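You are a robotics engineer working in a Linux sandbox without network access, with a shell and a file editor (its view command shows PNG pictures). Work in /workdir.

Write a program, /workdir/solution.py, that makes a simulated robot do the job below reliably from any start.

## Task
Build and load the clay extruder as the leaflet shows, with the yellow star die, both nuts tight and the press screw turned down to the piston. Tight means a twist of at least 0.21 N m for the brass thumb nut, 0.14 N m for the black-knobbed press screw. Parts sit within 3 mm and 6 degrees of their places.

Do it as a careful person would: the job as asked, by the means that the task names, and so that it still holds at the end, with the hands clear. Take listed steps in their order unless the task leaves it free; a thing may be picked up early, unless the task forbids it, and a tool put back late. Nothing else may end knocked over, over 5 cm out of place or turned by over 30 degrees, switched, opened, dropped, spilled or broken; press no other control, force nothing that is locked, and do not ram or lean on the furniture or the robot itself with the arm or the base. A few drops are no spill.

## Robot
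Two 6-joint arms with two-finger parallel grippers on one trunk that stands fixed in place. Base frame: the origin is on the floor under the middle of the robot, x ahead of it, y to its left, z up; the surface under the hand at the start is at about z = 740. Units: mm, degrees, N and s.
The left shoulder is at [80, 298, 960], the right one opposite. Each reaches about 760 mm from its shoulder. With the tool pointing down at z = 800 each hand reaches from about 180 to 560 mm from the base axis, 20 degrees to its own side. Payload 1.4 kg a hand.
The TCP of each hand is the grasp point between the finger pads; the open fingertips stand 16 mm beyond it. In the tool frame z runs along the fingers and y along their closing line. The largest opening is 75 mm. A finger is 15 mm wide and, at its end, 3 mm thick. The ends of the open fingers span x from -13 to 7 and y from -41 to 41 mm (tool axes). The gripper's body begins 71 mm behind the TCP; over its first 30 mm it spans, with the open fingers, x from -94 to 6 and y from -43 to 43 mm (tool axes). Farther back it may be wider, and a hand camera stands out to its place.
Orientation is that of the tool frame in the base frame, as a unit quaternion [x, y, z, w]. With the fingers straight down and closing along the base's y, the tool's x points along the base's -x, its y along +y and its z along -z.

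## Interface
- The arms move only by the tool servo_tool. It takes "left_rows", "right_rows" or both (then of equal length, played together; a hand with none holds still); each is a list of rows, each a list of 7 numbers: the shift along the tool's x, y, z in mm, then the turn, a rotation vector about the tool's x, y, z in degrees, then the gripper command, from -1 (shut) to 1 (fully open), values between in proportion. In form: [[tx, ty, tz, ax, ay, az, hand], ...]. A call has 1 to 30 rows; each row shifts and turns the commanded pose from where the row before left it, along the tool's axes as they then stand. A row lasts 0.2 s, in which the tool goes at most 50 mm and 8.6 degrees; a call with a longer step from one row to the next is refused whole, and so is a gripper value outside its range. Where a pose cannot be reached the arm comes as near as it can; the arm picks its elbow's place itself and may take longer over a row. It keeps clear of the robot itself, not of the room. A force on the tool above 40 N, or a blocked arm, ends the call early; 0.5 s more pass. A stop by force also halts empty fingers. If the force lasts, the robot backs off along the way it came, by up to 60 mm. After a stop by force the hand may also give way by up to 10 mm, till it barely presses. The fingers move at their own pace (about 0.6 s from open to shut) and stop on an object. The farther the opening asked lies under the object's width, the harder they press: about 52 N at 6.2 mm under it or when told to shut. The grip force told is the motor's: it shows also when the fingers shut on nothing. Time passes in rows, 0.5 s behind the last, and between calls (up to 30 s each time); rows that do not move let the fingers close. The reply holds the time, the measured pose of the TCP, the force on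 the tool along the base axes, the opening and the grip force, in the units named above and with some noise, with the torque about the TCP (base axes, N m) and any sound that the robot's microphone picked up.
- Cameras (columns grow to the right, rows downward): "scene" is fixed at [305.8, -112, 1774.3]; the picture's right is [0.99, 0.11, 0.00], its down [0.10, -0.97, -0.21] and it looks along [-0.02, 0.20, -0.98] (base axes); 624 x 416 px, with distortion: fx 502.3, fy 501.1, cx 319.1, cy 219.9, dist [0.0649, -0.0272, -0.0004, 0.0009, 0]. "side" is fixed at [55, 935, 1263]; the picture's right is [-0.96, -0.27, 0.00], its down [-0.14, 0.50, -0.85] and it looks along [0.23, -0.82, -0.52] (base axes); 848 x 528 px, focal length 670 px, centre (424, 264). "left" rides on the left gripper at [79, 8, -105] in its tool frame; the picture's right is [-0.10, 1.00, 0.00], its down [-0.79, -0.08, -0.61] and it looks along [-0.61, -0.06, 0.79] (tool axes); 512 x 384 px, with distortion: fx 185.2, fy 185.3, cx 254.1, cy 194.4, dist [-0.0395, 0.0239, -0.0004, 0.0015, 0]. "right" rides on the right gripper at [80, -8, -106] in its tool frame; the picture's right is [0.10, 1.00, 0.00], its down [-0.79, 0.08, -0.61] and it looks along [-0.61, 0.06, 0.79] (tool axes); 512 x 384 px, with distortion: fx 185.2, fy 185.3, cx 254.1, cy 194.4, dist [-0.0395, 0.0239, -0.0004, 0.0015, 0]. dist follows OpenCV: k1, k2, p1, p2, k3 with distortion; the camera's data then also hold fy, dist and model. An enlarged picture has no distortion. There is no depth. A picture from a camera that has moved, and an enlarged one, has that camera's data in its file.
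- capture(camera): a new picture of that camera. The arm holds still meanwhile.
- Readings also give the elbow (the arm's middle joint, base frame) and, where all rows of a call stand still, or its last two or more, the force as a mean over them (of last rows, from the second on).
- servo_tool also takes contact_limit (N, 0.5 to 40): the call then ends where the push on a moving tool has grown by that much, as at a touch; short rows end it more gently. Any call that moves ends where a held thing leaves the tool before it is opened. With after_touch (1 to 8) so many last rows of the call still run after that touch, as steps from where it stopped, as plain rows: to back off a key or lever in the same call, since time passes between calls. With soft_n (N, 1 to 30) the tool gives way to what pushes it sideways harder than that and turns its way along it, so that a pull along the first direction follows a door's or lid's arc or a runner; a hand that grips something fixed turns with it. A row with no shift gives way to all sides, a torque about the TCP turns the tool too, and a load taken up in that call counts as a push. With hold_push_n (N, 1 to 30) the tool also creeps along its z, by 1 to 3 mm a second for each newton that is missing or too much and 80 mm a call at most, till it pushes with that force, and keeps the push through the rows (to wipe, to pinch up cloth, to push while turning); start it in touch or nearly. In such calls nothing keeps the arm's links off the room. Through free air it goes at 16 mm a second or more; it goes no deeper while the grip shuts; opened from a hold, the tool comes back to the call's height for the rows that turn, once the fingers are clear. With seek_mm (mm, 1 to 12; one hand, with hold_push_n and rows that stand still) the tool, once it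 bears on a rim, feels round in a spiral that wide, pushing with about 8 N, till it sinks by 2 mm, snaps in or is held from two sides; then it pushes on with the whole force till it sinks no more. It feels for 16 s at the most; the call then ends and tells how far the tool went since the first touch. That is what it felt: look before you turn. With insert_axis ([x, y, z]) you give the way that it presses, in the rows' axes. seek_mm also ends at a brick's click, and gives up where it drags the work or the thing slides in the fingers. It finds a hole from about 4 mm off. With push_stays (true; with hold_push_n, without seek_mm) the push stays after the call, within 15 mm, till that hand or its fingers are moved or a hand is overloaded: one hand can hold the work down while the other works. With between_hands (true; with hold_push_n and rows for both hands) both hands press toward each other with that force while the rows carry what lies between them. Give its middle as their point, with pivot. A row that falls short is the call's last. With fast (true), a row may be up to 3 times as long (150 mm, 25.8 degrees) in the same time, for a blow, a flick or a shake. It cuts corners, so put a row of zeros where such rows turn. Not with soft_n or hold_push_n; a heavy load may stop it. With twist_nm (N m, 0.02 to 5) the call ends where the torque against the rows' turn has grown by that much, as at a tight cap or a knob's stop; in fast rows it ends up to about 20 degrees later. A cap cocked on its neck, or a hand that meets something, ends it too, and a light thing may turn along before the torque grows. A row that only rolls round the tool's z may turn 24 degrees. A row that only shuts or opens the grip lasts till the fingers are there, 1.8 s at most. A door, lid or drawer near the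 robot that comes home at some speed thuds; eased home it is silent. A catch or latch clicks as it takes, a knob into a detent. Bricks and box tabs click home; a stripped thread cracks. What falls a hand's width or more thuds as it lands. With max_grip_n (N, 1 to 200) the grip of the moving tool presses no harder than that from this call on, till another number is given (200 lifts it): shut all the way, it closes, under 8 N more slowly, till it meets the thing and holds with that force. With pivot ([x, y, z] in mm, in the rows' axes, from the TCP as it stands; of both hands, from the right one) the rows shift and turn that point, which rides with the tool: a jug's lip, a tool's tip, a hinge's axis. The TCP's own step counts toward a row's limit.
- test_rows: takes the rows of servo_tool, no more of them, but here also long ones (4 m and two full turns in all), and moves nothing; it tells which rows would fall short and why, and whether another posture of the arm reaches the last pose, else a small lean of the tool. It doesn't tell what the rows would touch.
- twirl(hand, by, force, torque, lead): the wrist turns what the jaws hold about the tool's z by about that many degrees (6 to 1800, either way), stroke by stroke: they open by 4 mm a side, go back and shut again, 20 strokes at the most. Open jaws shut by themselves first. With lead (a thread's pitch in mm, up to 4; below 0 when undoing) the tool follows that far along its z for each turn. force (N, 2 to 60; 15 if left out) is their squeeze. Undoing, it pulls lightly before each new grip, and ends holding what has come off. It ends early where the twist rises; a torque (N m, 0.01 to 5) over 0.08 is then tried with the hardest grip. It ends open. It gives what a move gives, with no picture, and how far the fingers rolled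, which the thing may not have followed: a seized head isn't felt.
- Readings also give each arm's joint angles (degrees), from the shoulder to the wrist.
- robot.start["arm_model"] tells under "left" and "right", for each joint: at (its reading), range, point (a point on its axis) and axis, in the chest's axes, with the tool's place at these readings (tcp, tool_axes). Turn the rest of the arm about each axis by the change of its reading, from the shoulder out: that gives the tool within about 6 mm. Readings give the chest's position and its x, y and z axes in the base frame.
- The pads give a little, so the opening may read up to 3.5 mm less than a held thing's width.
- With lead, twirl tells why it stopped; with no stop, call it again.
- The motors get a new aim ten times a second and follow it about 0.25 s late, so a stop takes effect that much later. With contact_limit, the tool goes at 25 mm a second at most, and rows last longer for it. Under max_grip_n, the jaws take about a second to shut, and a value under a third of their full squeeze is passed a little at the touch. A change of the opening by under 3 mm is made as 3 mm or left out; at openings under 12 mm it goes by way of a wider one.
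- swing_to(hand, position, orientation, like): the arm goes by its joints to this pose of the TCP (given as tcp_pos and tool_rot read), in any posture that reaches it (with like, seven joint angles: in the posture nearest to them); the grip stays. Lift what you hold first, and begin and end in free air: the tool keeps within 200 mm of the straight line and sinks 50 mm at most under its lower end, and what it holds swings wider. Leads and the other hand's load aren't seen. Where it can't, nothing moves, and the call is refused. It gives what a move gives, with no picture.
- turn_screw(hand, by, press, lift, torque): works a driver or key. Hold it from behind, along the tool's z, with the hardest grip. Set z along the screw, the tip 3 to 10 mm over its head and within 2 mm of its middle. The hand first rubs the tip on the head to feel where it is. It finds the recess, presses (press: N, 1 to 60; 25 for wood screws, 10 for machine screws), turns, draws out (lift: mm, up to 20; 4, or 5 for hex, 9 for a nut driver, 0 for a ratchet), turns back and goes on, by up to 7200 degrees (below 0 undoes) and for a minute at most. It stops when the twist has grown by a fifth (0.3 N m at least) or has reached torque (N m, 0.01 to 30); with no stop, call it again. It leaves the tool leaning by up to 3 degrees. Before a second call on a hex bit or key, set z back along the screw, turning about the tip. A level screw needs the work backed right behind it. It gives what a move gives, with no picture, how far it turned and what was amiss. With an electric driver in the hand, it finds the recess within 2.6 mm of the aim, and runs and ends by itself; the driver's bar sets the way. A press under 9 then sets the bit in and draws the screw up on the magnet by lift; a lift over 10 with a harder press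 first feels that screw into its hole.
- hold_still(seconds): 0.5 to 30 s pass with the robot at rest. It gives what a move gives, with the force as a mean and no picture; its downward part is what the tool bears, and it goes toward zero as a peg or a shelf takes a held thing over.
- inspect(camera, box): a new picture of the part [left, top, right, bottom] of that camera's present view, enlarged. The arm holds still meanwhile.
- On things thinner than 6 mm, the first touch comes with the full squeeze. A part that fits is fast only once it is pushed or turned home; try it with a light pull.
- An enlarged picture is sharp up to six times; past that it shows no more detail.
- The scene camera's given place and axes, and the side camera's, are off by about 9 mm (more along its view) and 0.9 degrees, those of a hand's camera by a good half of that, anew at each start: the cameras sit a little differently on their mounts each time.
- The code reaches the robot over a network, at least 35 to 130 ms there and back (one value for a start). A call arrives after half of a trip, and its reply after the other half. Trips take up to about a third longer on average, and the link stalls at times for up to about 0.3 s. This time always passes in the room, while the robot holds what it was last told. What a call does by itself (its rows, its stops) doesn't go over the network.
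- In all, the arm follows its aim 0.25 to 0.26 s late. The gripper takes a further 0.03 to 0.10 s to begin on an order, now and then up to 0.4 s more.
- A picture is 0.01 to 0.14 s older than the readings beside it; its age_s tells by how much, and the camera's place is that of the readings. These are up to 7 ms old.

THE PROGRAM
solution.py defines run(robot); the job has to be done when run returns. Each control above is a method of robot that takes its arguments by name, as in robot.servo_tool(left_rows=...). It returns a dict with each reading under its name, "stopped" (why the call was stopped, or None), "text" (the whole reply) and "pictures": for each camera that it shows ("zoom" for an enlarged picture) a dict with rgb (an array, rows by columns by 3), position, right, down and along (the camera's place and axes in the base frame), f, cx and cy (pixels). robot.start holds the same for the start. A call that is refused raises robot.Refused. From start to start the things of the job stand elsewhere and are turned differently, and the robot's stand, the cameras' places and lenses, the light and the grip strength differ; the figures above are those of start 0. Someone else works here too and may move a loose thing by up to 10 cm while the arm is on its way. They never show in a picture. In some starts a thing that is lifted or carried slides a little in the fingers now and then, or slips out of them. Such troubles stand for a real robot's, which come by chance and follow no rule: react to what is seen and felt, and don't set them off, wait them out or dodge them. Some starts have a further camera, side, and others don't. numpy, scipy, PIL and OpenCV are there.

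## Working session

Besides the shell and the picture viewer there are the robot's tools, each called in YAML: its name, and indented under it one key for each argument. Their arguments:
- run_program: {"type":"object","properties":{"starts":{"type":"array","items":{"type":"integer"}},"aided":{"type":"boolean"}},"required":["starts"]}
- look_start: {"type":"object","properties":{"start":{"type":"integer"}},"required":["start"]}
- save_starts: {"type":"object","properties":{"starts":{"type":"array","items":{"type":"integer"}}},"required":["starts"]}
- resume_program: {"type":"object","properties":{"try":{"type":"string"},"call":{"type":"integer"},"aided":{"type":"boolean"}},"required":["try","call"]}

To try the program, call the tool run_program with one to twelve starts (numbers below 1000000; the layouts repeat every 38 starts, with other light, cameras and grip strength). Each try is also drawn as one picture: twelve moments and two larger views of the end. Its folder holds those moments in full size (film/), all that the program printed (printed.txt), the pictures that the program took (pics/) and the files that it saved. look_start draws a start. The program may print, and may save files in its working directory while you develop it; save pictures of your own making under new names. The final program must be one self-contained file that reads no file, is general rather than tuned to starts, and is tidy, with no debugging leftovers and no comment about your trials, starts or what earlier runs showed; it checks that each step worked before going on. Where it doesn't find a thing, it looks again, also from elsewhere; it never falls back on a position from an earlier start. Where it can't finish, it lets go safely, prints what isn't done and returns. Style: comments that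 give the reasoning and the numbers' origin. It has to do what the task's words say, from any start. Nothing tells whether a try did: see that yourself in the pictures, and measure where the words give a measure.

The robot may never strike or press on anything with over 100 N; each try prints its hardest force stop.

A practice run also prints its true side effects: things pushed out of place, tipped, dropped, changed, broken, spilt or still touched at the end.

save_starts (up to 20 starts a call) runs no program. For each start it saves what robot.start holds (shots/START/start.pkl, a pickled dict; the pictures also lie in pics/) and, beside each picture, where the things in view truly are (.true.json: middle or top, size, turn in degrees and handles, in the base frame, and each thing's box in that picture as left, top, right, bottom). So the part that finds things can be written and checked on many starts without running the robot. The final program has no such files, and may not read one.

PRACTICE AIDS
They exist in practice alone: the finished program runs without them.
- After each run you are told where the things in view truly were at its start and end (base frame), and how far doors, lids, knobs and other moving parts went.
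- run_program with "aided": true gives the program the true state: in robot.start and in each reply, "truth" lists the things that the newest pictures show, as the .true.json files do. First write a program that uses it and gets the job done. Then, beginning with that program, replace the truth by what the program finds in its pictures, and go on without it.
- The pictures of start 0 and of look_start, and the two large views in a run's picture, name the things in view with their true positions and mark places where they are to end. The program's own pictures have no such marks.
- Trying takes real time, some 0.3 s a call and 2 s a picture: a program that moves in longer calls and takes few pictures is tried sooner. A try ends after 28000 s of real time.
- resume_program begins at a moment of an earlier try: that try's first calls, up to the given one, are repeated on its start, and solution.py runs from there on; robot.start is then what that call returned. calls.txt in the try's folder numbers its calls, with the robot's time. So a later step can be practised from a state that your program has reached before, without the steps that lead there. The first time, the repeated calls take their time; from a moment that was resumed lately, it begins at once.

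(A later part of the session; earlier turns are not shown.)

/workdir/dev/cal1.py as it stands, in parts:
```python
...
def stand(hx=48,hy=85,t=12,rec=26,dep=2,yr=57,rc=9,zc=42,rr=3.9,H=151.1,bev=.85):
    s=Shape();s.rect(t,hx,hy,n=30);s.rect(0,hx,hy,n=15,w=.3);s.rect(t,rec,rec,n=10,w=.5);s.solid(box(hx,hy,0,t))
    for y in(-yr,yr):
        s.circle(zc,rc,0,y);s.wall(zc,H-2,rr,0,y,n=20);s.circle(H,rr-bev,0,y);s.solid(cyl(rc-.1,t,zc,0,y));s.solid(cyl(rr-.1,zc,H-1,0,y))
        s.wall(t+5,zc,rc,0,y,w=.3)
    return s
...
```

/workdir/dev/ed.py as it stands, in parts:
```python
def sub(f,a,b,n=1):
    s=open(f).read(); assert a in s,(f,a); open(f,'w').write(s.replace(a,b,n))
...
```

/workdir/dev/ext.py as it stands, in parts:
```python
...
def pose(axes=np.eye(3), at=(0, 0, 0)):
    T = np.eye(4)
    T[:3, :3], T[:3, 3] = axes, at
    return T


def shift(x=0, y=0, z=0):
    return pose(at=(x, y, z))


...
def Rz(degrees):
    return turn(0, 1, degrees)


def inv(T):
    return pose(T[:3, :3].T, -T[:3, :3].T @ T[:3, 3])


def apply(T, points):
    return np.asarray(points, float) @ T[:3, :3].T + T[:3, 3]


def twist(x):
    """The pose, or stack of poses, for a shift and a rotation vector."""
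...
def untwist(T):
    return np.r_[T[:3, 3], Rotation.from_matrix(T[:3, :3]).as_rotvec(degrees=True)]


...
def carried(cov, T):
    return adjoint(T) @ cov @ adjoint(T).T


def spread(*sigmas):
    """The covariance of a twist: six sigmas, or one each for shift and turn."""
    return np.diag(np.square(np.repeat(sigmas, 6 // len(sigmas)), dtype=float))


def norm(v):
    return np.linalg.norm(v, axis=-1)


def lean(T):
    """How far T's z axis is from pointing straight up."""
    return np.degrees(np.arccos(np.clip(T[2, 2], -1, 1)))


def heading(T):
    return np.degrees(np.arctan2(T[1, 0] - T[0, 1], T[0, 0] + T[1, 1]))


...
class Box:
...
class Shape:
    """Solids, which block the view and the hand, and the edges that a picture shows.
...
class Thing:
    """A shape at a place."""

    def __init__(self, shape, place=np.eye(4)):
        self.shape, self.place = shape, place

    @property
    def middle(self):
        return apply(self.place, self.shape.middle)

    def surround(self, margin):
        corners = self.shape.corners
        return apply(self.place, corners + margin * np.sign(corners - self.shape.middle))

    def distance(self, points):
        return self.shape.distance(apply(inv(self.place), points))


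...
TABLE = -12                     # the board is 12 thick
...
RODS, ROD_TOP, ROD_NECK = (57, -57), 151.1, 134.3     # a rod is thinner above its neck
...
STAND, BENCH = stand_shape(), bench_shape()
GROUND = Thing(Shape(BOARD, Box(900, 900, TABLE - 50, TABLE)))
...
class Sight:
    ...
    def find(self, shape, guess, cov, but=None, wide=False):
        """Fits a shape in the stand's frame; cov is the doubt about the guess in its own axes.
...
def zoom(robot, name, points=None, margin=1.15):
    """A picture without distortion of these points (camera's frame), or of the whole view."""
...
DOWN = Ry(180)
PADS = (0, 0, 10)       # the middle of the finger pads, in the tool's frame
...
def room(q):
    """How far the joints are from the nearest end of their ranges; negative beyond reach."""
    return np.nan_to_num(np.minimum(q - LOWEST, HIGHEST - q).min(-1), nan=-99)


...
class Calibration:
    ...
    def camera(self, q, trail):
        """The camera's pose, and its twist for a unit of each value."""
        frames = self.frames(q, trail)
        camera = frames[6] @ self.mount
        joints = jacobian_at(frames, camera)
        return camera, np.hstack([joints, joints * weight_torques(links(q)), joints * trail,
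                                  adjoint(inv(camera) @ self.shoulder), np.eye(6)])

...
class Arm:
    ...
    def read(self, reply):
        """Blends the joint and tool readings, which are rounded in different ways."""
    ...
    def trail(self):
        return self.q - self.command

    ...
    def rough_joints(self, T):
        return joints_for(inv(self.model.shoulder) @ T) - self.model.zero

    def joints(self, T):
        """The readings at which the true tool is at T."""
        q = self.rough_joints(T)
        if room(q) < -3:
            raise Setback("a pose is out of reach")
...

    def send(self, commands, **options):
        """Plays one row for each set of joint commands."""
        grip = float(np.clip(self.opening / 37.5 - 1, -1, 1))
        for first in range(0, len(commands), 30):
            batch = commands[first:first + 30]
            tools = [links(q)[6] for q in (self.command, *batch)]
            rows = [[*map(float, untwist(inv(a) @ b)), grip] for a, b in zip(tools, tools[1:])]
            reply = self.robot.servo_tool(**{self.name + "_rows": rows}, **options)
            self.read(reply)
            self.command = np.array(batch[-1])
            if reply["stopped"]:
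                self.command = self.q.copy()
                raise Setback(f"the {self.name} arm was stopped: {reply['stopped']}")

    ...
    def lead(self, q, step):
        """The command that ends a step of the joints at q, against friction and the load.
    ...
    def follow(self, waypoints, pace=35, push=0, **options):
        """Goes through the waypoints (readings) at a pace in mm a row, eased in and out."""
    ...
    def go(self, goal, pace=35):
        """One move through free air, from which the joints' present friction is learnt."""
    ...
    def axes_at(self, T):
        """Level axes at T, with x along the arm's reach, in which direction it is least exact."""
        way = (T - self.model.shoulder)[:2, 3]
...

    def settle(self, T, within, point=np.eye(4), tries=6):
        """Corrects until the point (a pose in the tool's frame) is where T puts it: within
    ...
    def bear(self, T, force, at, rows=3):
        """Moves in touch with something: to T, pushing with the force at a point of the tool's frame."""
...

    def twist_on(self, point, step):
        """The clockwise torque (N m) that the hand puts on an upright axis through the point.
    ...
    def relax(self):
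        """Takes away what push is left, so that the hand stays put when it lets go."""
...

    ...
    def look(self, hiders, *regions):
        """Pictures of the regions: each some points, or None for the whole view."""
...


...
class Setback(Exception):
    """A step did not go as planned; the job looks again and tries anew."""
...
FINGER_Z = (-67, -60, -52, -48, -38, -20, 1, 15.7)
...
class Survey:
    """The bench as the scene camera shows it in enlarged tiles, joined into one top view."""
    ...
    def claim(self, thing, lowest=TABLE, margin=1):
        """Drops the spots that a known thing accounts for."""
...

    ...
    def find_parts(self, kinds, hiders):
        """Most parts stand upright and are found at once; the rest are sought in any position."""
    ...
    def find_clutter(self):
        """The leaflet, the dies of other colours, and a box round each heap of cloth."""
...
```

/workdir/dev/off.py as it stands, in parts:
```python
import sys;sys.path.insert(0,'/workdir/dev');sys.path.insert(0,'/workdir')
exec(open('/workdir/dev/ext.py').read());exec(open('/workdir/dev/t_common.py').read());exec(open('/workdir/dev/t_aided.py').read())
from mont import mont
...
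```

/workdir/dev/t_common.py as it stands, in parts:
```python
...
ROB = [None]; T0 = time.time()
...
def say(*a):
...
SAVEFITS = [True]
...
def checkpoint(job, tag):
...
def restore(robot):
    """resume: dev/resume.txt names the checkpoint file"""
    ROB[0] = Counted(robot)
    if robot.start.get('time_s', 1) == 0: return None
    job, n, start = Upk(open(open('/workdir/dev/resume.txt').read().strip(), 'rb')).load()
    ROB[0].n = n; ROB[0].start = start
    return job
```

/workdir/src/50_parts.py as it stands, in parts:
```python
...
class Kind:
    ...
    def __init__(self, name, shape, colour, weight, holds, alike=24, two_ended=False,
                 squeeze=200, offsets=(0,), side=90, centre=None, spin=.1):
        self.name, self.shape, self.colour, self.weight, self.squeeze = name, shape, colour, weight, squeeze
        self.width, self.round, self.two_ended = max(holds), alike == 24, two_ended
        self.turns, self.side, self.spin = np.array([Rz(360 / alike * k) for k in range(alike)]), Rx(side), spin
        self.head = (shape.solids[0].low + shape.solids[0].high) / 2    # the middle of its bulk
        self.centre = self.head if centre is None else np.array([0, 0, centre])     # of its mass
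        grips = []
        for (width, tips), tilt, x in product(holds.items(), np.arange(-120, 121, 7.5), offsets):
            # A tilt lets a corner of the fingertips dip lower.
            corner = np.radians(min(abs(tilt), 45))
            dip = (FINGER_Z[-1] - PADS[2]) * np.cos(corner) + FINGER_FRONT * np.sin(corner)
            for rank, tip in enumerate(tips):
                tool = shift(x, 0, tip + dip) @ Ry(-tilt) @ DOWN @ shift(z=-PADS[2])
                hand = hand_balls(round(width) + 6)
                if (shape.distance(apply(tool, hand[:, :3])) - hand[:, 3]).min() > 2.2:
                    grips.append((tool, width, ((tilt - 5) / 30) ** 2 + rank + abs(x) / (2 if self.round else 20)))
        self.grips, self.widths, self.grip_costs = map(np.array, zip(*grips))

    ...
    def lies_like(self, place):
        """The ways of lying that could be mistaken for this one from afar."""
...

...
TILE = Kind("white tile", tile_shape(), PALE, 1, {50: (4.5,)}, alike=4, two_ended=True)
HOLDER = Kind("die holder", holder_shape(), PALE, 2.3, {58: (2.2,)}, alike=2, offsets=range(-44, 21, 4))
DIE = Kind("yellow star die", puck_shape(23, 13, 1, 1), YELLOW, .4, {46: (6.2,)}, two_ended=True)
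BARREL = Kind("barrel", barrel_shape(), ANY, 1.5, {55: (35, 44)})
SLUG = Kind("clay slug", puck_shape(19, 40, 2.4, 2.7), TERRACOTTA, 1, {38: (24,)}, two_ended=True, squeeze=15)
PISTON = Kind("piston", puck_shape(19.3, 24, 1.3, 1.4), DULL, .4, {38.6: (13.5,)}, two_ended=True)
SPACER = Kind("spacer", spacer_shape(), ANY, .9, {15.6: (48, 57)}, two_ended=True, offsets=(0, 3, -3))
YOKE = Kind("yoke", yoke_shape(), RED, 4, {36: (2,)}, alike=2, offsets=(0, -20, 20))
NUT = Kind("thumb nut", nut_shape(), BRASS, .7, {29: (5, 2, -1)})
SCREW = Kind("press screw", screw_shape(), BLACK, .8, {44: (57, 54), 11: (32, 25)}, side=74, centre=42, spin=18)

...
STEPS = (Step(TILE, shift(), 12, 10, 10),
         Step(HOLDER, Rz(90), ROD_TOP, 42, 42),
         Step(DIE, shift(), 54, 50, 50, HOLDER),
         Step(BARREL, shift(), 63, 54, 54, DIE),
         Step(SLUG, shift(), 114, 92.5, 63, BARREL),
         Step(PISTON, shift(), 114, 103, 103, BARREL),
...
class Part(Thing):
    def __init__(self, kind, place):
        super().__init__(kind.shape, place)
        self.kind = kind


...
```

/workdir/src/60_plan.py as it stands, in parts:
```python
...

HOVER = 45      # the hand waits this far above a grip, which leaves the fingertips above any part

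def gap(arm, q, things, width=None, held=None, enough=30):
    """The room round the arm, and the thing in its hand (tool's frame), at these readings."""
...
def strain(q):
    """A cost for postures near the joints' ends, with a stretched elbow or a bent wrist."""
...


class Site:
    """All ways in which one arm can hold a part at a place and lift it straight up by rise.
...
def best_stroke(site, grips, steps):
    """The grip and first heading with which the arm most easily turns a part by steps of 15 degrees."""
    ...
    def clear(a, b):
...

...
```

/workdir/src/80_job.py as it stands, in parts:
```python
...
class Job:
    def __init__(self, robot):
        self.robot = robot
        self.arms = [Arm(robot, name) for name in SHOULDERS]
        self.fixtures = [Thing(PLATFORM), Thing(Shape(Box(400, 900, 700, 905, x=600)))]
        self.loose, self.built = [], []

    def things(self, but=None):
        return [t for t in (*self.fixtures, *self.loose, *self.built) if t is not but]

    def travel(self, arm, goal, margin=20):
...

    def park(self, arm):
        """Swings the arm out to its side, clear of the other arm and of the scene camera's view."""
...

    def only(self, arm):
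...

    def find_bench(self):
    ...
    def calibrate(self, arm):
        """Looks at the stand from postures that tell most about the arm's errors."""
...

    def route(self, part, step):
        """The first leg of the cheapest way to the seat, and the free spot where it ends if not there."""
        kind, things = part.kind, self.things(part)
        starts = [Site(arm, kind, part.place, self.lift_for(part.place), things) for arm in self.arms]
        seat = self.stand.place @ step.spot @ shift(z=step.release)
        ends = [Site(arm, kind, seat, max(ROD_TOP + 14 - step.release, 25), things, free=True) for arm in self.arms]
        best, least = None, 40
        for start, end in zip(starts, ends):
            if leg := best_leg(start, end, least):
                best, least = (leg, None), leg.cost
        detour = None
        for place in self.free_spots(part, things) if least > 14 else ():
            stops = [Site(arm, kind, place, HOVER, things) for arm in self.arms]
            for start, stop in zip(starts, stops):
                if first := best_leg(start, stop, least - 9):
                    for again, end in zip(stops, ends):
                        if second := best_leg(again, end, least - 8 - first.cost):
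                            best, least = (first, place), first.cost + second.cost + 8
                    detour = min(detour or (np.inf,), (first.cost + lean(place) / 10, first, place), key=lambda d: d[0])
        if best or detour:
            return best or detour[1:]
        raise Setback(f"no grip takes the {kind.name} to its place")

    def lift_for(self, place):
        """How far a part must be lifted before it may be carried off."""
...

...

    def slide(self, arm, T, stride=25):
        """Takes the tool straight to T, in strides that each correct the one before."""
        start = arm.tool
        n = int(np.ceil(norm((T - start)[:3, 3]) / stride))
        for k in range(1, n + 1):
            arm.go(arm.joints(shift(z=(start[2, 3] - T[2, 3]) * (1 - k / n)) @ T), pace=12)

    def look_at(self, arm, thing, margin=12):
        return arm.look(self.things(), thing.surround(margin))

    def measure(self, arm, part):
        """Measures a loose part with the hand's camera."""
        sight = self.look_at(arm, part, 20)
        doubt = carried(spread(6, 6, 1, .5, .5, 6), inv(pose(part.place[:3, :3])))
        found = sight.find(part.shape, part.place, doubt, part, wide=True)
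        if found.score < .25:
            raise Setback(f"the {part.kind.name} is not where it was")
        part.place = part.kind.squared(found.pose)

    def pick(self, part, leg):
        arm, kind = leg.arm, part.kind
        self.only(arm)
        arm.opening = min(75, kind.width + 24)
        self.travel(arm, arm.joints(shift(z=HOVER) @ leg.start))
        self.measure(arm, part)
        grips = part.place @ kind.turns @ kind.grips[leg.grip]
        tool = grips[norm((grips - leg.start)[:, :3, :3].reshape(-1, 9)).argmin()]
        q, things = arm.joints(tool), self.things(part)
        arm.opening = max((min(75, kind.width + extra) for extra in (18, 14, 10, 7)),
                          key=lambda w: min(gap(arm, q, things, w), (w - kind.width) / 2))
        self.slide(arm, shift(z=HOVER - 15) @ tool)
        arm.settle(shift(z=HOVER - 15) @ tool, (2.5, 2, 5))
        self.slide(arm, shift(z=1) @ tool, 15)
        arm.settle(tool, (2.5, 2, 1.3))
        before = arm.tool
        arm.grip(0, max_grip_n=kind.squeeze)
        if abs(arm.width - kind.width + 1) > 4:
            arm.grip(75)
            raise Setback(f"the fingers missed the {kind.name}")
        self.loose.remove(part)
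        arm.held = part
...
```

```bash
cd /workdir; cp src/80_job.py dev/old_80_job.py.txt
python3 - <<'E'
s=open('src/80_job.py').read()
head=s[:s.index("    def route(self, part, step):")]
route=s[s.index("    def route(self, part, step):"):s.index("    def slide(self, arm, T, stride=25):")]
head=head.replace("        self.loose, self.built = [], []\n","        self.loose, self.built, self.clutter = [], [], []\n        self.leg = None     # how the part in the hand was taken\n")
head=head.replace("(*self.fixtures, *self.loose, *self.built)","(*self.fixtures, *self.clutter, *self.loose, *self.built)")
new='''    def slide(self, arm, T, stride=25):
        """Takes the tool straight up or down to T, in strides that each correct the one before."""
        start = arm.tool
        n = int(np.ceil(norm((T - start)[:3, 3]) / stride))
        for k in range(1, n + 1):
            arm.go(arm.joints(shift(z=(start[2, 3] - T[2, 3]) * (1 - k / n)) @ T), pace=12)

    def look_at(self, arm, thing, margin=12):
        return arm.look([GROUND, *self.things()], thing.surround(margin))

    def measure(self, arm, part):
        """Measures a loose part with the hand's camera."""
        kind, sight = part.kind, self.look_at(arm, part, 22)
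        if part.perched:
            found = sight.find(kind.shape, part.place, spread(3, 3, 1.5, 3, 3, 3), part, wide=True)
        else:
            sight.hiders.remove(part)
            found = locate(sight, kind, apply(part.place, kind.head), kind.lies_like(part.place),
                           self.stand, on_top=False, tries=600)
        say('  measure', kind.name, found.score, found.count, apply(found.pose, kind.head) - apply(part.place, kind.head), lean(found.pose))
        if found.score < (.25 if kind.round else .45) * (.6 if part.doubted else 1):
            raise Setback(f"the {kind.name} is not where it was")
        part.place = found.pose

    def pick(self, part, leg):
        """Takes the part and lifts it, unless a close look shows that the grip must be planned anew."""
        arm, kind, grip = leg.arm, part.kind, part.kind.grips[leg.grip]
        width, lift = kind.widths[leg.grip], self.lift_for(part.place)
        self.only(arm)
        arm.opening = min(75, width + (24 if lift == HOVER else 7))
        self.travel(arm, arm.joints(shift(z=lift) @ leg.start))
        if lift > HOVER:
            self.slide(arm, shift(z=HOVER) @ leg.start)
        self.measure(arm, part)
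        tools = kind.alike(part.place) @ grip
        tool = tools[norm((tools - leg.start)[:, :3, :3].reshape(-1, 9)).argmin()]
        change, q, things = untwist(inv(leg.start) @ tool), arm.rough_joints(tool), self.things(part)
        if norm(change[:3]) > 15 or norm(change[3:]) > 12 or room(q) < 1 or gap(arm, q, things, width + 7) < 0:
            self.back_off(arm)
            return False
        opening = arm.opening = max((min(75, width + extra) for extra in (18, 14, 10, 7)),
                                    key=lambda w: min(gap(arm, q, things, w), (w - width) / 2))
        self.slide(arm, shift(z=HOVER - 15) @ tool)
        arm.settle(shift(z=HOVER - 15) @ tool, (2.5, 2, 5))
        self.slide(arm, shift(z=1) @ tool, 15)
        arm.settle(tool, (2.5, 2, 1.3))
        off = untwist(inv(arm.tool) @ tool)
        arm.grip(0, max_grip_n=kind.squeeze)
        say('  gripped', width, arm.width, off)
        if not arm.grips(width):
            arm.grip(opening)
            raise Setback(f"the fingers missed the {kind.name}")
        self.loose.remove(part)
        # The flat pads have centred the part between them and turned it square.
        arm.held, part.place = part, twist(off * (1, 0, 1, 0, 1, 0)) @ inv(grip)
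        self.leg, self.gripped = leg._replace(start=tool), part.place
        self.slide(arm, shift(z=lift) @ tool, HOVER)
        return True

    def check_hand(self, arm):
        """Measures how the part sits in the fingers, since it may have slid or dropped."""
        part, tool = arm.held, arm.tool
        if not arm.grips(part.kind.widths[self.leg.grip]):
            raise Setback(f"the {part.kind.name} slipped out of the fingers")
        seen = Thing(part.shape, tool @ part.place)
        sight = arm.look([*self.things(), seen], seen.surround(10))
        sight.doubt = spread(.1, .03)
        pads = inv(self.gripped) @ shift(*PADS)
        snug = carried(spread(.4, 1, .4, .7, 1.5, .8), pads) + spread(.01, .01, .01, .01, .01, part.kind.spin)
        # A round part may roll a little between the pads as they close, but it keeps its height.
        along = np.cross(pads[:3, 1], (0, 0, 1))
        snug[:3, :3] += np.outer(along, along) * (1.5 if part.kind.round else .5) ** 2
        slid = snug + carried(spread(4, .1, 4, .1, 6, .1), pads)
        still, moved = (sight.find(part.shape, tool @ self.gripped, cov, seen, wide=True) for cov in (snug, slid))
        found = moved if moved.score > still.score + .04 else still
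        say('  hand', arm.width, still.score, moved.score, untwist(inv(tool) @ found.pose @ inv(self.gripped)), 'foot', (inv(tool) @ found.pose - part.place)[:3, 3])
        part.place = inv(tool) @ found.pose
        if found is moved:
            self.gripped = part.place

    def let_go(self, arm):
        """Opens only as far as there is room: between the rods, fingers would wedge and lift the stand."""
        arm.relax()
        widths = [min(75, arm.width + 1.5 + extra) for extra in (12, 9, 6, 4.5, 3)]
        arm.grip(next((w for w in widths if gap(arm, arm.q, self.things(), w) > 2), widths[-1]))
        arm.held = None

    def set_down(self, arm, tool):
        """Lays the held part down where it would lie if it sat in the planned grip at this tool pose."""
        part = arm.held
        place = tool @ inv(part.kind.grips[self.leg.grip])
        lift = self.lift_for(place)
        self.travel(arm, arm.joints(shift(z=lift) @ tool))
        self.check_hand(arm)
        tool = self.aim(arm, tool, place)
        self.slide(arm, shift(z=4) @ tool)
        arm.bear(tool, (0, 0, -1), part.middle, 4)
        self.let_go(arm)
        part.place, part.perched = place, part.perched and lift > HOVER
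        self.loose.append(part)
        self.slide(arm, shift(z=lift) @ tool)

    def fetch(self, step):
        """Gets a part into a grip that serves at its seat, laying it down on the way if need be."""
        for _ in range(7):
            parts = [part for part in self.loose if part.kind is step.kind]
            if not parts:
                raise Setback(f"the {step.kind.name} is not to be seen")
            part = min(parts, key=lambda part: norm(part.place[:3, 3] - step.spot[:3, 3]))
            leg, direct = self.route(part, step)
            say('ROUTE', step.kind.name, leg.arm.name, leg.cost, step.kind.widths[leg.grip], untwist(step.kind.grips[leg.grip] @ DOWN), direct or leg.end[:3, 3])
            if self.pick(part, leg):
                if direct:
                    return
                self.set_down(leg.arm, leg.end)
        raise Setback(f"no grip takes the {step.kind.name} to its place")

    def move_stand(self, place):
        for part in self.built[1:]:
            part.place = place @ inv(self.stand.place) @ part.place
        self.stand.place = place

    def find_seat(self, arm, step):
        """Where the held part has to go, measured from where the hand is now."""
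        held = Thing(arm.held.shape, arm.tool @ arm.held.place)
        near = Thing(Shape(Box(35, 75, step.entry - 10, step.entry)), self.stand.place)
        sight = arm.look([*self.things(), held], None, near.surround(0))
        found = sight.find(STAND, self.stand.place, spread(1, 1, .2, .05, .05, .5), self.stand)
        if found.score < .55:
            pushed = sight.find(STAND, self.stand.place, spread(6, 6, .2, .05, .05, 4), self.stand, wide=True)
            found = pushed if pushed.score > found.score + .05 else found
        if found.score < .4:
            raise Setback("the stand is not where it was")
        self.move_stand(found.pose)
        seat = found.pose @ step.spot
        sight.doubt = carried(found.cov, inv(sight.camera) @ found.pose)
        for part in self.built[1:]:
            if part.kind is step.into:
                part.place = sight.find(part.shape, part.place, spread(.7, .7, .15, .1, .1, .4), part).pose
                seat[:3, 3] += seat[:3, :2] @ (inv(seat) @ part.place)[:2, 3]
        say('  seat', found.score, untwist(self.stand.place), 'off', (inv(self.stand.place @ step.spot) @ seat)[:2, 3])
        return seat

    def aim(self, arm, planned, place):
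        """The tool pose near the planned one that brings the held part to the place."""
        part = arm.held
        would = inv(place) @ planned @ part.place
        alike = 360 / len(part.kind.turns)
        yaw = heading(would) if part.kind.round else round(heading(would) / alike) * alike
        return place @ Rz(yaw) @ inv(part.place)

    def feel_in(self, arm, mouth, depth, reach=2.5):
        """Slides the held part to and fro over the mouth, pressing lightly; tells whether it sank in.

        The sweeps run along the arm's reach, each a little further to one side. The hand's height
        is known to 2 mm only, so over a shallow seat it first touches the rim to learn it.
        """
        part, axes = arm.held, arm.axes_at(mouth)

        def foot():
            return (inv(axes) @ arm.tool @ part.place)[:3, 3]

        def press(spot, drag, rows):
            tool = self.aim(arm, self.leg.end, pose(mouth[:3, :3], apply(axes, spot)))
            arm.bear(tool, axes[:3, :3] @ (drag, 0, -2.5), part.place[:3, 3], rows)
            say('  press', np.array(spot), drag, 'foot', foot(), 'turn', untwist(tool @ inv(arm.tool))[3:], np.array(arm.reply['ft_force']))
            return foot()[2]

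        if depth < 6:
            sunk = max(press((-RIM, 0, -1), 0, 5), -1.5) - .55 * depth
        else:
            sunk = -3
            if foot()[2] < sunk or press((0, 0, -1), 0, 5) < sunk:
                return True
        drag, way = .6, -np.sign(foot()[0])
        for sweep, side in enumerate(np.array((0, 1, 1, -1, -1, 2, 2, -2, -2, 0)) * reach / 3):
            end = reach * min(1 + sweep / 4, 1.6)
            for push in range(3):
                if press((way * end, side, -1), way * drag, 5 if push == 0 else 3) < sunk:
                    return True
                if way * foot()[0] > .6 * end:
                    break
                drag = min(drag + .5, 3)
            drag, way = .7 * drag + .2, -way
        return False

    def lower(self, arm, seat, goal, force):
        """Lets the held part down to a height over its seat, and there draws it toward the middle."""
        part, pull = arm.held, np.zeros(2)

        def foot():
            return (inv(seat) @ arm.tool @ part.place)[:3, 3]

        for _ in range(14):
            before = foot()[2]
            to = max(goal, before - 16)
            push = seat[:3, :3] @ (*pull, -force * (to == goal))
            arm.bear(self.aim(arm, self.leg.end, seat @ shift(z=to)), push, part.place[:3, 3],
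                     int(abs(before - to) / 4) + 2)
            say('  lower', to, pull, foot(), np.array(arm.reply['ft_force']))
            if foot()[2] > to + (6 if to > goal else 2.6):
                if not self.feel_in(arm, seat @ shift(z=foot()[2]), 6, 1.5):
                    break
            elif to == goal:
                if norm(foot()[:2]) < 1 or norm(pull) > 1:
                    return
                pull -= .7 * foot()[:2] / norm(foot()[:2])
        raise Setback(f"the {part.kind.name} jams")

    def insert(self, step):
        arm = self.leg.arm
        part, top = arm.held, max(ROD_TOP + 14, step.release + 25)
        seat, depth = self.stand.place @ step.spot, step.entry - step.release

        def at(z):
            return self.aim(arm, self.leg.end, seat @ shift(z=z))

        extra = next((dz for dz in (14, 7) if strain(arm.rough_joints(at(top + dz))) < 8), 0)
        self.travel(arm, arm.joints(at(top + extra)))
        self.check_hand(arm)
        seat = self.find_seat(arm, step)
        if top > step.entry + 20:
            arm.settle(at(top), (2.5, 1.5, 5), part.place)
            self.slide(arm, at(step.entry + 12))
            self.check_hand(arm)
            seat = self.find_seat(arm, step)
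        aside = arm.axes_at(seat)[:3, 0] * -RIM * (depth < 6)
        arm.settle(shift(*aside) @ at(step.entry + 6), (2.5, .7, 4), part.place)
        entered = self.feel_in(arm, seat @ shift(z=step.entry), depth)
        if entered and step.entry > ROD_NECK > step.release:
            entered = self.feel_in(arm, seat @ shift(z=ROD_NECK), 6, 1.5)
        if not entered and part.kind not in (TILE, DIE):    # these two can't fall, and a look will tell
            raise Setback(f"the {part.kind.name} does not go in")
        self.lower(arm, self.stand.place @ step.spot, step.release, 1.5 * (part.kind is not SLUG))
        tool, part.place = arm.tool, arm.tool @ part.place
        self.let_go(arm)
        self.built.append(part)
        rest = step.release if part.kind.pitch else step.seat
        part.place = shift(z=rest - (inv(seat) @ part.place)[2, 3]) @ part.place
        self.slide(arm, shift(z=25) @ tool)
        found = self.look_at(arm, part).find(part.shape, part.place, spread(1, 1, 1.5, 1.5, 1.5, 1), part, wide=True)
        say('placed', part.kind.name, arm.width, found.score, untwist(inv(self.stand.place @ step.spot @ shift(z=rest)) @ found.pose))
        self.slide(arm, shift(z=max(25, top - step.release - 10)) @ tool, 35)

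    def plan_strokes(self, part):
        """The arm and the grip that best turn the part, and the headings of one stroke."""
        kind, plans = part.kind, []
        for arm in self.arms:
            site = Site(arm, kind, shift(*part.place[:3, 3]) @ shift(z=-6), 25, self.things(part), free=True, play=12)
            if stroke := best_stroke(site, np.flatnonzero(kind.widths == kind.width), STROKE // 15):
                plans.append((stroke[0] + 2 * (arm is not self.leg.arm), arm, *stroke[1:]))
        if not plans:
            raise Setback(f"no hand can turn the {kind.name}")
        cost, arm, grip, first = min(plans, key=lambda plan: plan[0])
        say('STROKES', arm.name, cost, untwist(kind.grips[grip] @ DOWN), first)
        return arm, kind.grips[grip], np.linspace(first, first - STROKE, 17)

    def thread(self, step):
        """Turns the part down stroke by stroke till it meets its seat, and tightens it."""
        part, kind = self.built[-1], step.kind
        arm, grip, headings = self.plan_strokes(part)

        def tool(yaw):
            return shift(*part.place[:3, 3]) @ Rz(yaw) @ grip

        def height():
            """Finds the part anew, since each stroke may push the loose stand a little."""
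            found = self.look_at(arm, part).find(part.shape, part.place, spread(1.5, 1.5, 1.5, .3, .3, kind.spin),
                                                 part, wide=True)
            say('STROKE seen', found.score, untwist(inv(self.stand.place @ step.spot) @ found.pose))
            if found.score < .3:
                raise Setback(f"the {kind.name} is not on its thread")
            part.place = shift(*found.pose[:3, 3]) @ Rz(heading(found.pose))
            return part.place[2, 3] - self.stand.place[2, 3] - step.seat

        self.only(arm)
        arm.opening = kind.width + 14
        self.travel(arm, arm.joints(shift(z=35) @ tool(headings[0])))
        height()
        arm.settle(shift(z=22) @ tool(headings[0]), (3, 2, 5), tries=2)
        self.slide(arm, tool(headings[0]))
        arm.settle(tool(headings[0]), (2, 2, 2.5), tries=2)
        stalled = False
        for _ in range(int(2 * 360 / STROKE * (step.release - step.seat) / kind.pitch)):
            above = height()
            if stalled and above < 1.8:
                break
            arm.grip(0, max_grip_n=kind.turning_grip)
            path = [arm.joints(tool(yaw)) for yaw in headings]
            try:
                arm.follow(path[1:], pace=14, push=1.5 * (above > step.release - step.seat - 3), twist_nm=.15)
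                stalled = False
            except Setback as e:
                say('   stop', e)
                stalled = True
            say('    end', (arm.tool @ inv(grip) - part.place)[:3, 3], heading(arm.tool @ inv(grip)) - headings[0], arm.width, np.array(arm.reply['ft_force']), np.array(arm.reply['ft_torque']))
            arm.grip(kind.width + 14)
            done = int(np.argmin([norm(q - arm.q) for q in path]))
            arm.follow(path[:max(done, 1)][::-1], pace=14)
        else:
            raise Setback(f"the {kind.name} does not come down")
        checkpoint(self, 'threaded')
        self.tighten(arm, part, [tool(yaw) for yaw in np.arange(headings[2], headings[-1], -1.5)])
        self.slide(arm, shift(z=40) @ arm.tool, 40)

    def tighten(self, arm, part, tools):
        """Turns on in small steps, with the hardest grip, until the twist is enough."""
        arm.go(arm.joints(tools[0]), pace=10)
        arm.settle(tools[0], (2, 2, 2.5), tries=2)
        arm.grip(0, max_grip_n=200)
        for before, tool in zip(tools, tools[1:]):
            q = arm.joints(tool)
            step = 7 * (q - arm.joints(before))
            arm.send([arm.lead(q, step)])
            torque = arm.twist_on(apply(part.place, part.kind.head), step)[5]
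            say('   tight', torque, heading(arm.tool @ inv(tools[0])), arm.width, np.array(arm.reply['ft_force']), np.array(arm.reply['ft_torque']))
            if torque > part.kind.tight:
                break
        self.let_go(arm)
        if torque < part.kind.tight:
            raise Setback(f"the {part.kind.name} does not get tight")

    def back_off(self, arm):
        """Takes the hand straight up, till it and its load are above what stands near."""
        points = [apply(arm.tool, (0, 0, FINGER_Z[-1]))]
        if arm.held:
            points += list(apply(arm.tool @ arm.held.place, arm.held.shape.corners))
        tops = [apply(t.place, t.shape.corners)[:, 2].max() for t in (*self.loose, *self.built)
                if norm(t.middle[:2] - points[0][:2]) < t.shape.reach + 50]
        rise = max(tops, default=30) + 12 - np.min(points, 0)[2]
        if rise > 3:
            self.slide(arm, shift(z=rise) @ arm.tool)

    def recover(self, keep):
        """Frees both hands after a setback. A part that is still held is kept, or else put back."""
        for arm in self.arms:
            if arm.held and not arm.grips(arm.held.kind.widths[self.leg.grip]):
                arm.held = None
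            if not arm.held and arm.opening == 0:
                self.let_go(arm)
            self.back_off(arm)
            if arm.held and not keep:
                self.set_down(arm, self.leg.start)

    def carry_out(self, number, step):
        """Does one of the leaflet's steps, and starts it over after each setback."""
        for attempt in range(7):
            try:
                if attempt:
                    self.recover(keep=attempt % 2)
                holding = any(arm.held for arm in self.arms)
                if attempt and not holding:
                    self.survey(step.kind if len(self.built) <= number else None)
                if len(self.built) <= number:
                    if not holding:
                        self.fetch(step)
                    self.insert(step)
                if step.kind.pitch:
                    self.thread(step)
                return True
            except Setback as trouble:
                print(f"Setback with the {step.kind.name}: {trouble}.")
                say('SETBACK', trouble)
        return False
'''
survey='''    def survey(self, wanted=None):
        """Finds all loose things anew. For a wanted part that the scene camera misses, the hands look round."""
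        for arm in self.arms:
            self.park(arm)
        tiles = [Shape(Box(120, 110, TABLE, 40, x, y)).corners for y in range(-400, 401, 200) for x in (-120, 100)]
        views = [zoom(self.robot, "scene"),
                 *(zoom(self.robot, "scene", apply(inv(self.scene_camera), tile), 1) for tile in tiles)]
        survey = Survey(views, self.scene_camera, self.stand)
        self.clutter = survey.find_clutter()
        self.loose = [part for part in self.loose if part.perched]
        self.add_parts(survey)

    def add_parts(self, survey):
        """Adds those parts that are neither built in nor known yet."""
        missing = [step.kind for step in STEPS]
        for part in (*self.built[1:], *self.loose):
            missing.remove(part.kind)
        for thing in self.things():
            survey.claim(thing, 20 if thing is self.stand else TABLE)
        self.loose += survey.find_parts(missing, [self.fixtures[0], *self.built, *self.loose])
        say('SURVEY', [(p.kind.name, p.place[:3, 3].round(), round(lean(p.place))) for p in self.loose], len(self.clutter))

'''
route=route.replace('and the free spot where it ends if not there.','and whether it is the only one.').replace("best, least = (leg, None), leg.cost","best, least = (leg, True), leg.cost").replace("best, least = (first, place), first","best, least = (first, False), first").replace("lean(place) / 10, first, place)","lean(place) / 10, first, False)")
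open('src/80_job.py','w').write(head+survey+route+new)
E
python3 - <<'E'
exec(open('/workdir/dev/ed.py').read())
print(open('/workdir/dev/ed.py').read())
sub('src/50_parts.py',"squeeze=200, offsets=(0,), side=90, centre=None, spin=.1):","squeeze=200, offsets=(0,), side=90, centre=None, spin=.1, pitch=0, turning_grip=0, tight=0):")
sub('src/50_parts.py',"        self.head = (shape","        self.pitch, self.turning_grip, self.tight = pitch, turning_grip, tight\n        self.head = (shape")
sub('src/50_parts.py',"{29: (5, 2, -1)})","{29: (5, 2, -1)}, pitch=1.25, turning_grip=30, tight=.52)")
sub('src/50_parts.py',"side=74, centre=42, spin=18)","side=74, centre=42, spin=18,\n             pitch=4, turning_grip=16, tight=.36)")
sub('src/50_parts.py',"        self.kind = kind\n","        self.kind, self.perched, self.doubted = kind, False, False\n")
sub('src/60_plan.py',"HOVER = 45 ","RIM = 4.5\nSTROKE = 120\nHOVER = 45 ")
sub('src/40_arm.py',"    @property\n    def trail(self):","    def grips(self, width):\n        \"\"\"Whether the shut fingers hold something that wide; the pads give by up to 3.5 mm.\"\"\"\n        return abs(self.width - width + 1) < 4\n\n    @property\n    def trail(self):")
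sub('src/40_arm.py',"            reply = self.robot.servo_tool(**{self.name + \"_rows\": rows}, **options)\n","            try:\n                reply = self.robot.servo_tool(**{self.name + \"_rows\": rows}, **options)\n            except self.robot.Refused as refusal:\n                raise Setback(f\"a move was refused: {refusal}\") from None\n")
E
cat > build.py <<'E'
"""build.py [final | tail.py ...]: joins src/*.py into dev/ext.py; solution.py = that plus optional dev tails. final strips say()/checkpoint() lines."""
import glob,sys,re
src=''.join(open(f).read() for f in sorted(glob.glob('/workdir/src/*.py'))).rstrip()+'\n'
open('/workdir/dev/ext.py','w').write(src)
if len(sys.argv)>1 and sys.argv[1]=='final':open('/workdir/solution.py','w').write(re.sub(r'(?m)^ *(say|checkpoint)\(.*\n','',src))
elif len(sys.argv)>1:open('/workdir/solution.py','w').write(src+'\n\n'+''.join(open('/workdir/dev/'+t).read() for t in sys.argv[1:]))
E
cat > src/90_run.py <<'E'


def run(robot):
    job, done = Job(robot), 0
    try:
        job.prepare()
        while done < len(STEPS) and job.carry_out(done + 1, STEPS[done]):
            done += 1
    except Setback as trouble:
        print(f"Could not begin: {trouble}.")
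    job.finish()
    if done < len(STEPS):
        print("Not done:", ", ".join(step.kind.name for step in STEPS[done:]))
E
cat >> src/80_job.py <<'E'

    def prepare(self):
        self.find_bench()
        self.survey()
        for arm in self.arms[::-1]:
            self.calibrate(arm)
        checkpoint(self, 'prepared')

    def finish(self):
        """Puts down what is still held and takes both hands clear."""
        for _ in range(3):
            try:
                self.recover(keep=False)
                for arm in self.arms:
                    self.park(arm)
                return
            except Setback as trouble:
                print(f"Setback while clearing the hands: {trouble}.")
E
cat > dev/t_run.py <<'E'
NAMES = {'tile': TILE, 'holder': HOLDER, 'star': DIE, 'barrel': BARREL, 'slug': SLUG, 'piston': PISTON, 'spacer': SPACER, 'yoke': YOKE, 'nut': NUT, 'screw': SCREW}
_Survey = Survey.__init__
def sv_init(self, views, camera, stand):
    if ROB[0]: pickle.dump(dict(views=[(cv2.imencode('.png', v.rgb)[1], v.f, v.centre) for v in views], camera=camera, stand=stand.place), open(f'sv_{ROB[0].n}.pkl', 'wb'))
    _Survey(self, views, camera, stand)
Survey.__init__ = sv_init
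_locate = locate
def locate(sight, kind, spot, lies, stand, on_top=True, **k):
    if on_top:
        keep, SAVEFITS[0] = SAVEFITS[0], False
        try: return _locate(sight, kind, spot, lies, stand, on_top, **k)
        finally: SAVEFITS[0] = keep
    return _locate(sight, kind, spot, lies, stand, on_top, **k)
_carry = Job.carry_out
LAST = 12
def carry(self, number, step):
    if number <= getattr(self, 'done', 0): return True
    if number > LAST: return False
    ok = _carry(self, number, step)
    if ok: self.done = number; checkpoint(self, step.kind.name)
    return ok
Job.carry_out = carry
_run = run
def run(robot):
    job = restore(robot); robot = ROB[0]
    if job is not None:
        Job.__new__ = lambda cls, *a: job; Job.__init__ = lambda s, r: None; Job.prepare = lambda s: None
    try: _run(robot)
    except Exception: say(traceback.format_exc()); print('CRASH')
    say('END')
E
python3 build.py t_common.py t_run.py; python3 -c "
import ast;ast.parse(open('/workdir/solution.py').read())"; python3 -m pyflakes solution.py 2>&1 | head; df -h /workdir | tail -1; du -sh runs
```

```text
def sub(f,a,b,n=1):
    s=open(f).read(); assert a in s,(f,a); open(f,'w').write(s.replace(a,b,n))
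def between(f,a,b,new):
    s=open(f).read(); i=s.index(a); j=s.index(b,i) if b else len(s); open(f,'w').write(s[:i]+new+s[j:])

python3.13: No module named pyflakes
/dev/vda        252G  3.4G   78G   5% /
1.8G	runs
```

run_program:
  starts: [2,14]

```text
start 2: the program ran to its end; ended at 967 s after 685 calls; force stops 0; side effects: none; picture: runs/025_start2/film.png
truly, at the start (base frame, mm): white catch tile middle [326.0, 220.0, 758.0], turned -178.0 degrees; silver die holder middle [318.0, 410.0, 758.0], turned 109.0 degrees; yellow star die middle [338.0, 45.0, 758.0], turned -90.0 degrees; aluminium barrel middle [443.0, 285.0, 782.0], turned -90.0 degrees; terracotta clay slug middle [572.0, 452.0, 772.0], turned 71.0 degrees; black piston middle [418.0, 406.0, 764.0], turned -176.0 degrees; steel spacer tube middle [538.0, 280.0, 789.0], turned -90.0 degrees; steel spacer tube middle [538.0, 350.0, 789.0], turned -90.0 degrees; red yoke middle [409.0, -56.0, 759.0], turned -77.0 degrees; brass thumb nut middle [309.0, -259.0, 759.0], turned -141.0 degrees; brass thumb nut middle [303.0, -125.0, 759.0], turned 165.0 degrees; black-knobbed press screw middle [493.0, -118.0, 767.0], turned 98.0 degrees; green strip die middle [338.0, -35.0, 758.0], turned -90.0 degrees; blue coil die middle [338.0, 125.0, 758.0], turned -90.0 degrees; extruder parts board middle [438.0, 120.0, 761.0], turned -90.0 degrees; red extruder stand middle [483.0, 120.0, 827.0], turned -90.0 degrees
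truly, at the end (base frame, mm): white catch tile middle [483.0, 121.0, 767.0], turned 180.0 degrees; silver die holder middle [484.0, 122.0, 800.0], turned -90.0 degrees; yellow star die middle [483.0, 122.0, 808.0], turned -44.0 degrees; aluminium barrel middle [483.0, 121.0, 836.0], turned -164.0 degrees; terracotta clay slug middle [483.0, 122.0, 835.0], turned 25.0 degrees; black piston middle [482.0, 121.0, 867.0], turned 138.0 degrees; steel spacer tube middle [484.0, 178.0, 843.0], turned -126.0 degrees; steel spacer tube middle [483.0, 64.0, 843.0], turned -125.0 degrees; red yoke middle [484.0, 121.0, 888.0], turned -90.0 degrees; brass thumb nut middle [347.0, -66.0, 766.0], turned 73.0 degrees; brass thumb nut middle [483.0, 178.0, 898.0], turned -172.0 degrees; black-knobbed press screw middle [489.0, -118.0, 767.0], turned 144.0 degrees
Setback with the spacer: the left arm was stopped: stopped in row 7 (left hand): the held thing left the tool; the commanded pose is now the measured one.
Setback with the thumb nut: the thumb nut is not on its thread.
Setback with the thumb nut: the thumb nut is not on its thread.
Setback with the thumb nut: the thumb nut is not on its thread.
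Setback with the thumb nut: the thumb nut is not on its thread.
Setback with the thumb nut: the thumb nut is not on its thread.
Setback with the thumb nut: the thumb nut is not on its thread.
Setback with the thumb nut: the thumb nut is not on its thread.
Not done: thumb nut, press screw

start 14: the program ran to its end; ended at 662 s after 492 calls; force stops 0; side effects: none; picture: runs/025_start14/film.png
truly, at the start (base frame, mm): white catch tile middle [407.0, 223.0, 758.0], turned -37.0 degrees; silver die holder middle [396.0, 386.0, 758.0], turned 105.0 degrees; yellow star die middle [424.0, 34.0, 758.0], turned -144.0 degrees; aluminium barrel middle [493.0, 285.0, 782.0], turned -90.0 degrees; terracotta clay slug middle [486.0, 546.0, 759.0], turned -175.0 degrees; black piston middle [664.0, 388.0, 752.0], turned -65.0 degrees; steel spacer tube middle [588.0, 280.0, 789.0], turned -90.0 degrees; steel spacer tube middle [588.0, 350.0, 789.0], turned -90.0 degrees; red yoke middle [473.0, -95.0, 759.0], turned -90.0 degrees; brass thumb nut middle [556.0, -156.0, 759.0], turned 55.0 degrees; brass thumb nut middle [421.0, -175.0, 759.0], turned 5.0 degrees; black-knobbed press screw middle [689.0, -94.0, 755.0], turned -100.0 degrees; green strip die middle [388.0, -35.0, 758.0], turned -90.0 degrees; blue coil die middle [388.0, 125.0, 758.0], turned -90.0 degrees; extruder parts board middle [488.0, 120.0, 761.0], turned -90.0 degrees; red extruder stand middle [533.0, 120.0, 827.0], turned -90.0 degrees
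truly, at the end (base frame, mm): white catch tile middle [548.0, 46.0, 767.0], turned 0.0 degrees; silver die holder middle [548.0, 46.0, 800.0], turned 90.0 degrees; yellow star die middle [549.0, 47.0, 808.0], turned -103.0 degrees; aluminium barrel middle [551.0, 63.0, 843.0], turned -83.0 degrees; terracotta clay slug middle [551.0, 62.0, 836.0], turned -122.0 degrees; black piston middle [551.0, 67.0, 867.0], turned -87.0 degrees; steel spacer tube middle [548.0, 102.0, 843.0], turned -101.0 degrees; steel spacer tube middle [548.0, -12.0, 843.0], turned -122.0 degrees; red yoke middle [549.0, 45.0, 888.0], turned -90.0 degrees; brass thumb nut middle [551.0, -153.0, 759.0], turned 38.0 degrees; brass thumb nut middle [421.0, -175.0, 759.0], turned 5.0 degrees; black-knobbed press screw middle [689.0, -94.0, 755.0], turned -100.0 degrees
Setback with the thumb nut: the thumb nut does not go in.
Setback with the thumb nut: something is in the right hand's way.
Setback with the thumb nut: something is in the right hand's way.
Setback with the thumb nut: something is in the right hand's way.
Setback with the thumb nut: the stand is not where it was.
Setback with the thumb nut: the stand is not where it was.
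Setback with the thumb nut: the stand is not where it was.
Not done: thumb nut, thumb nut, press screw
```

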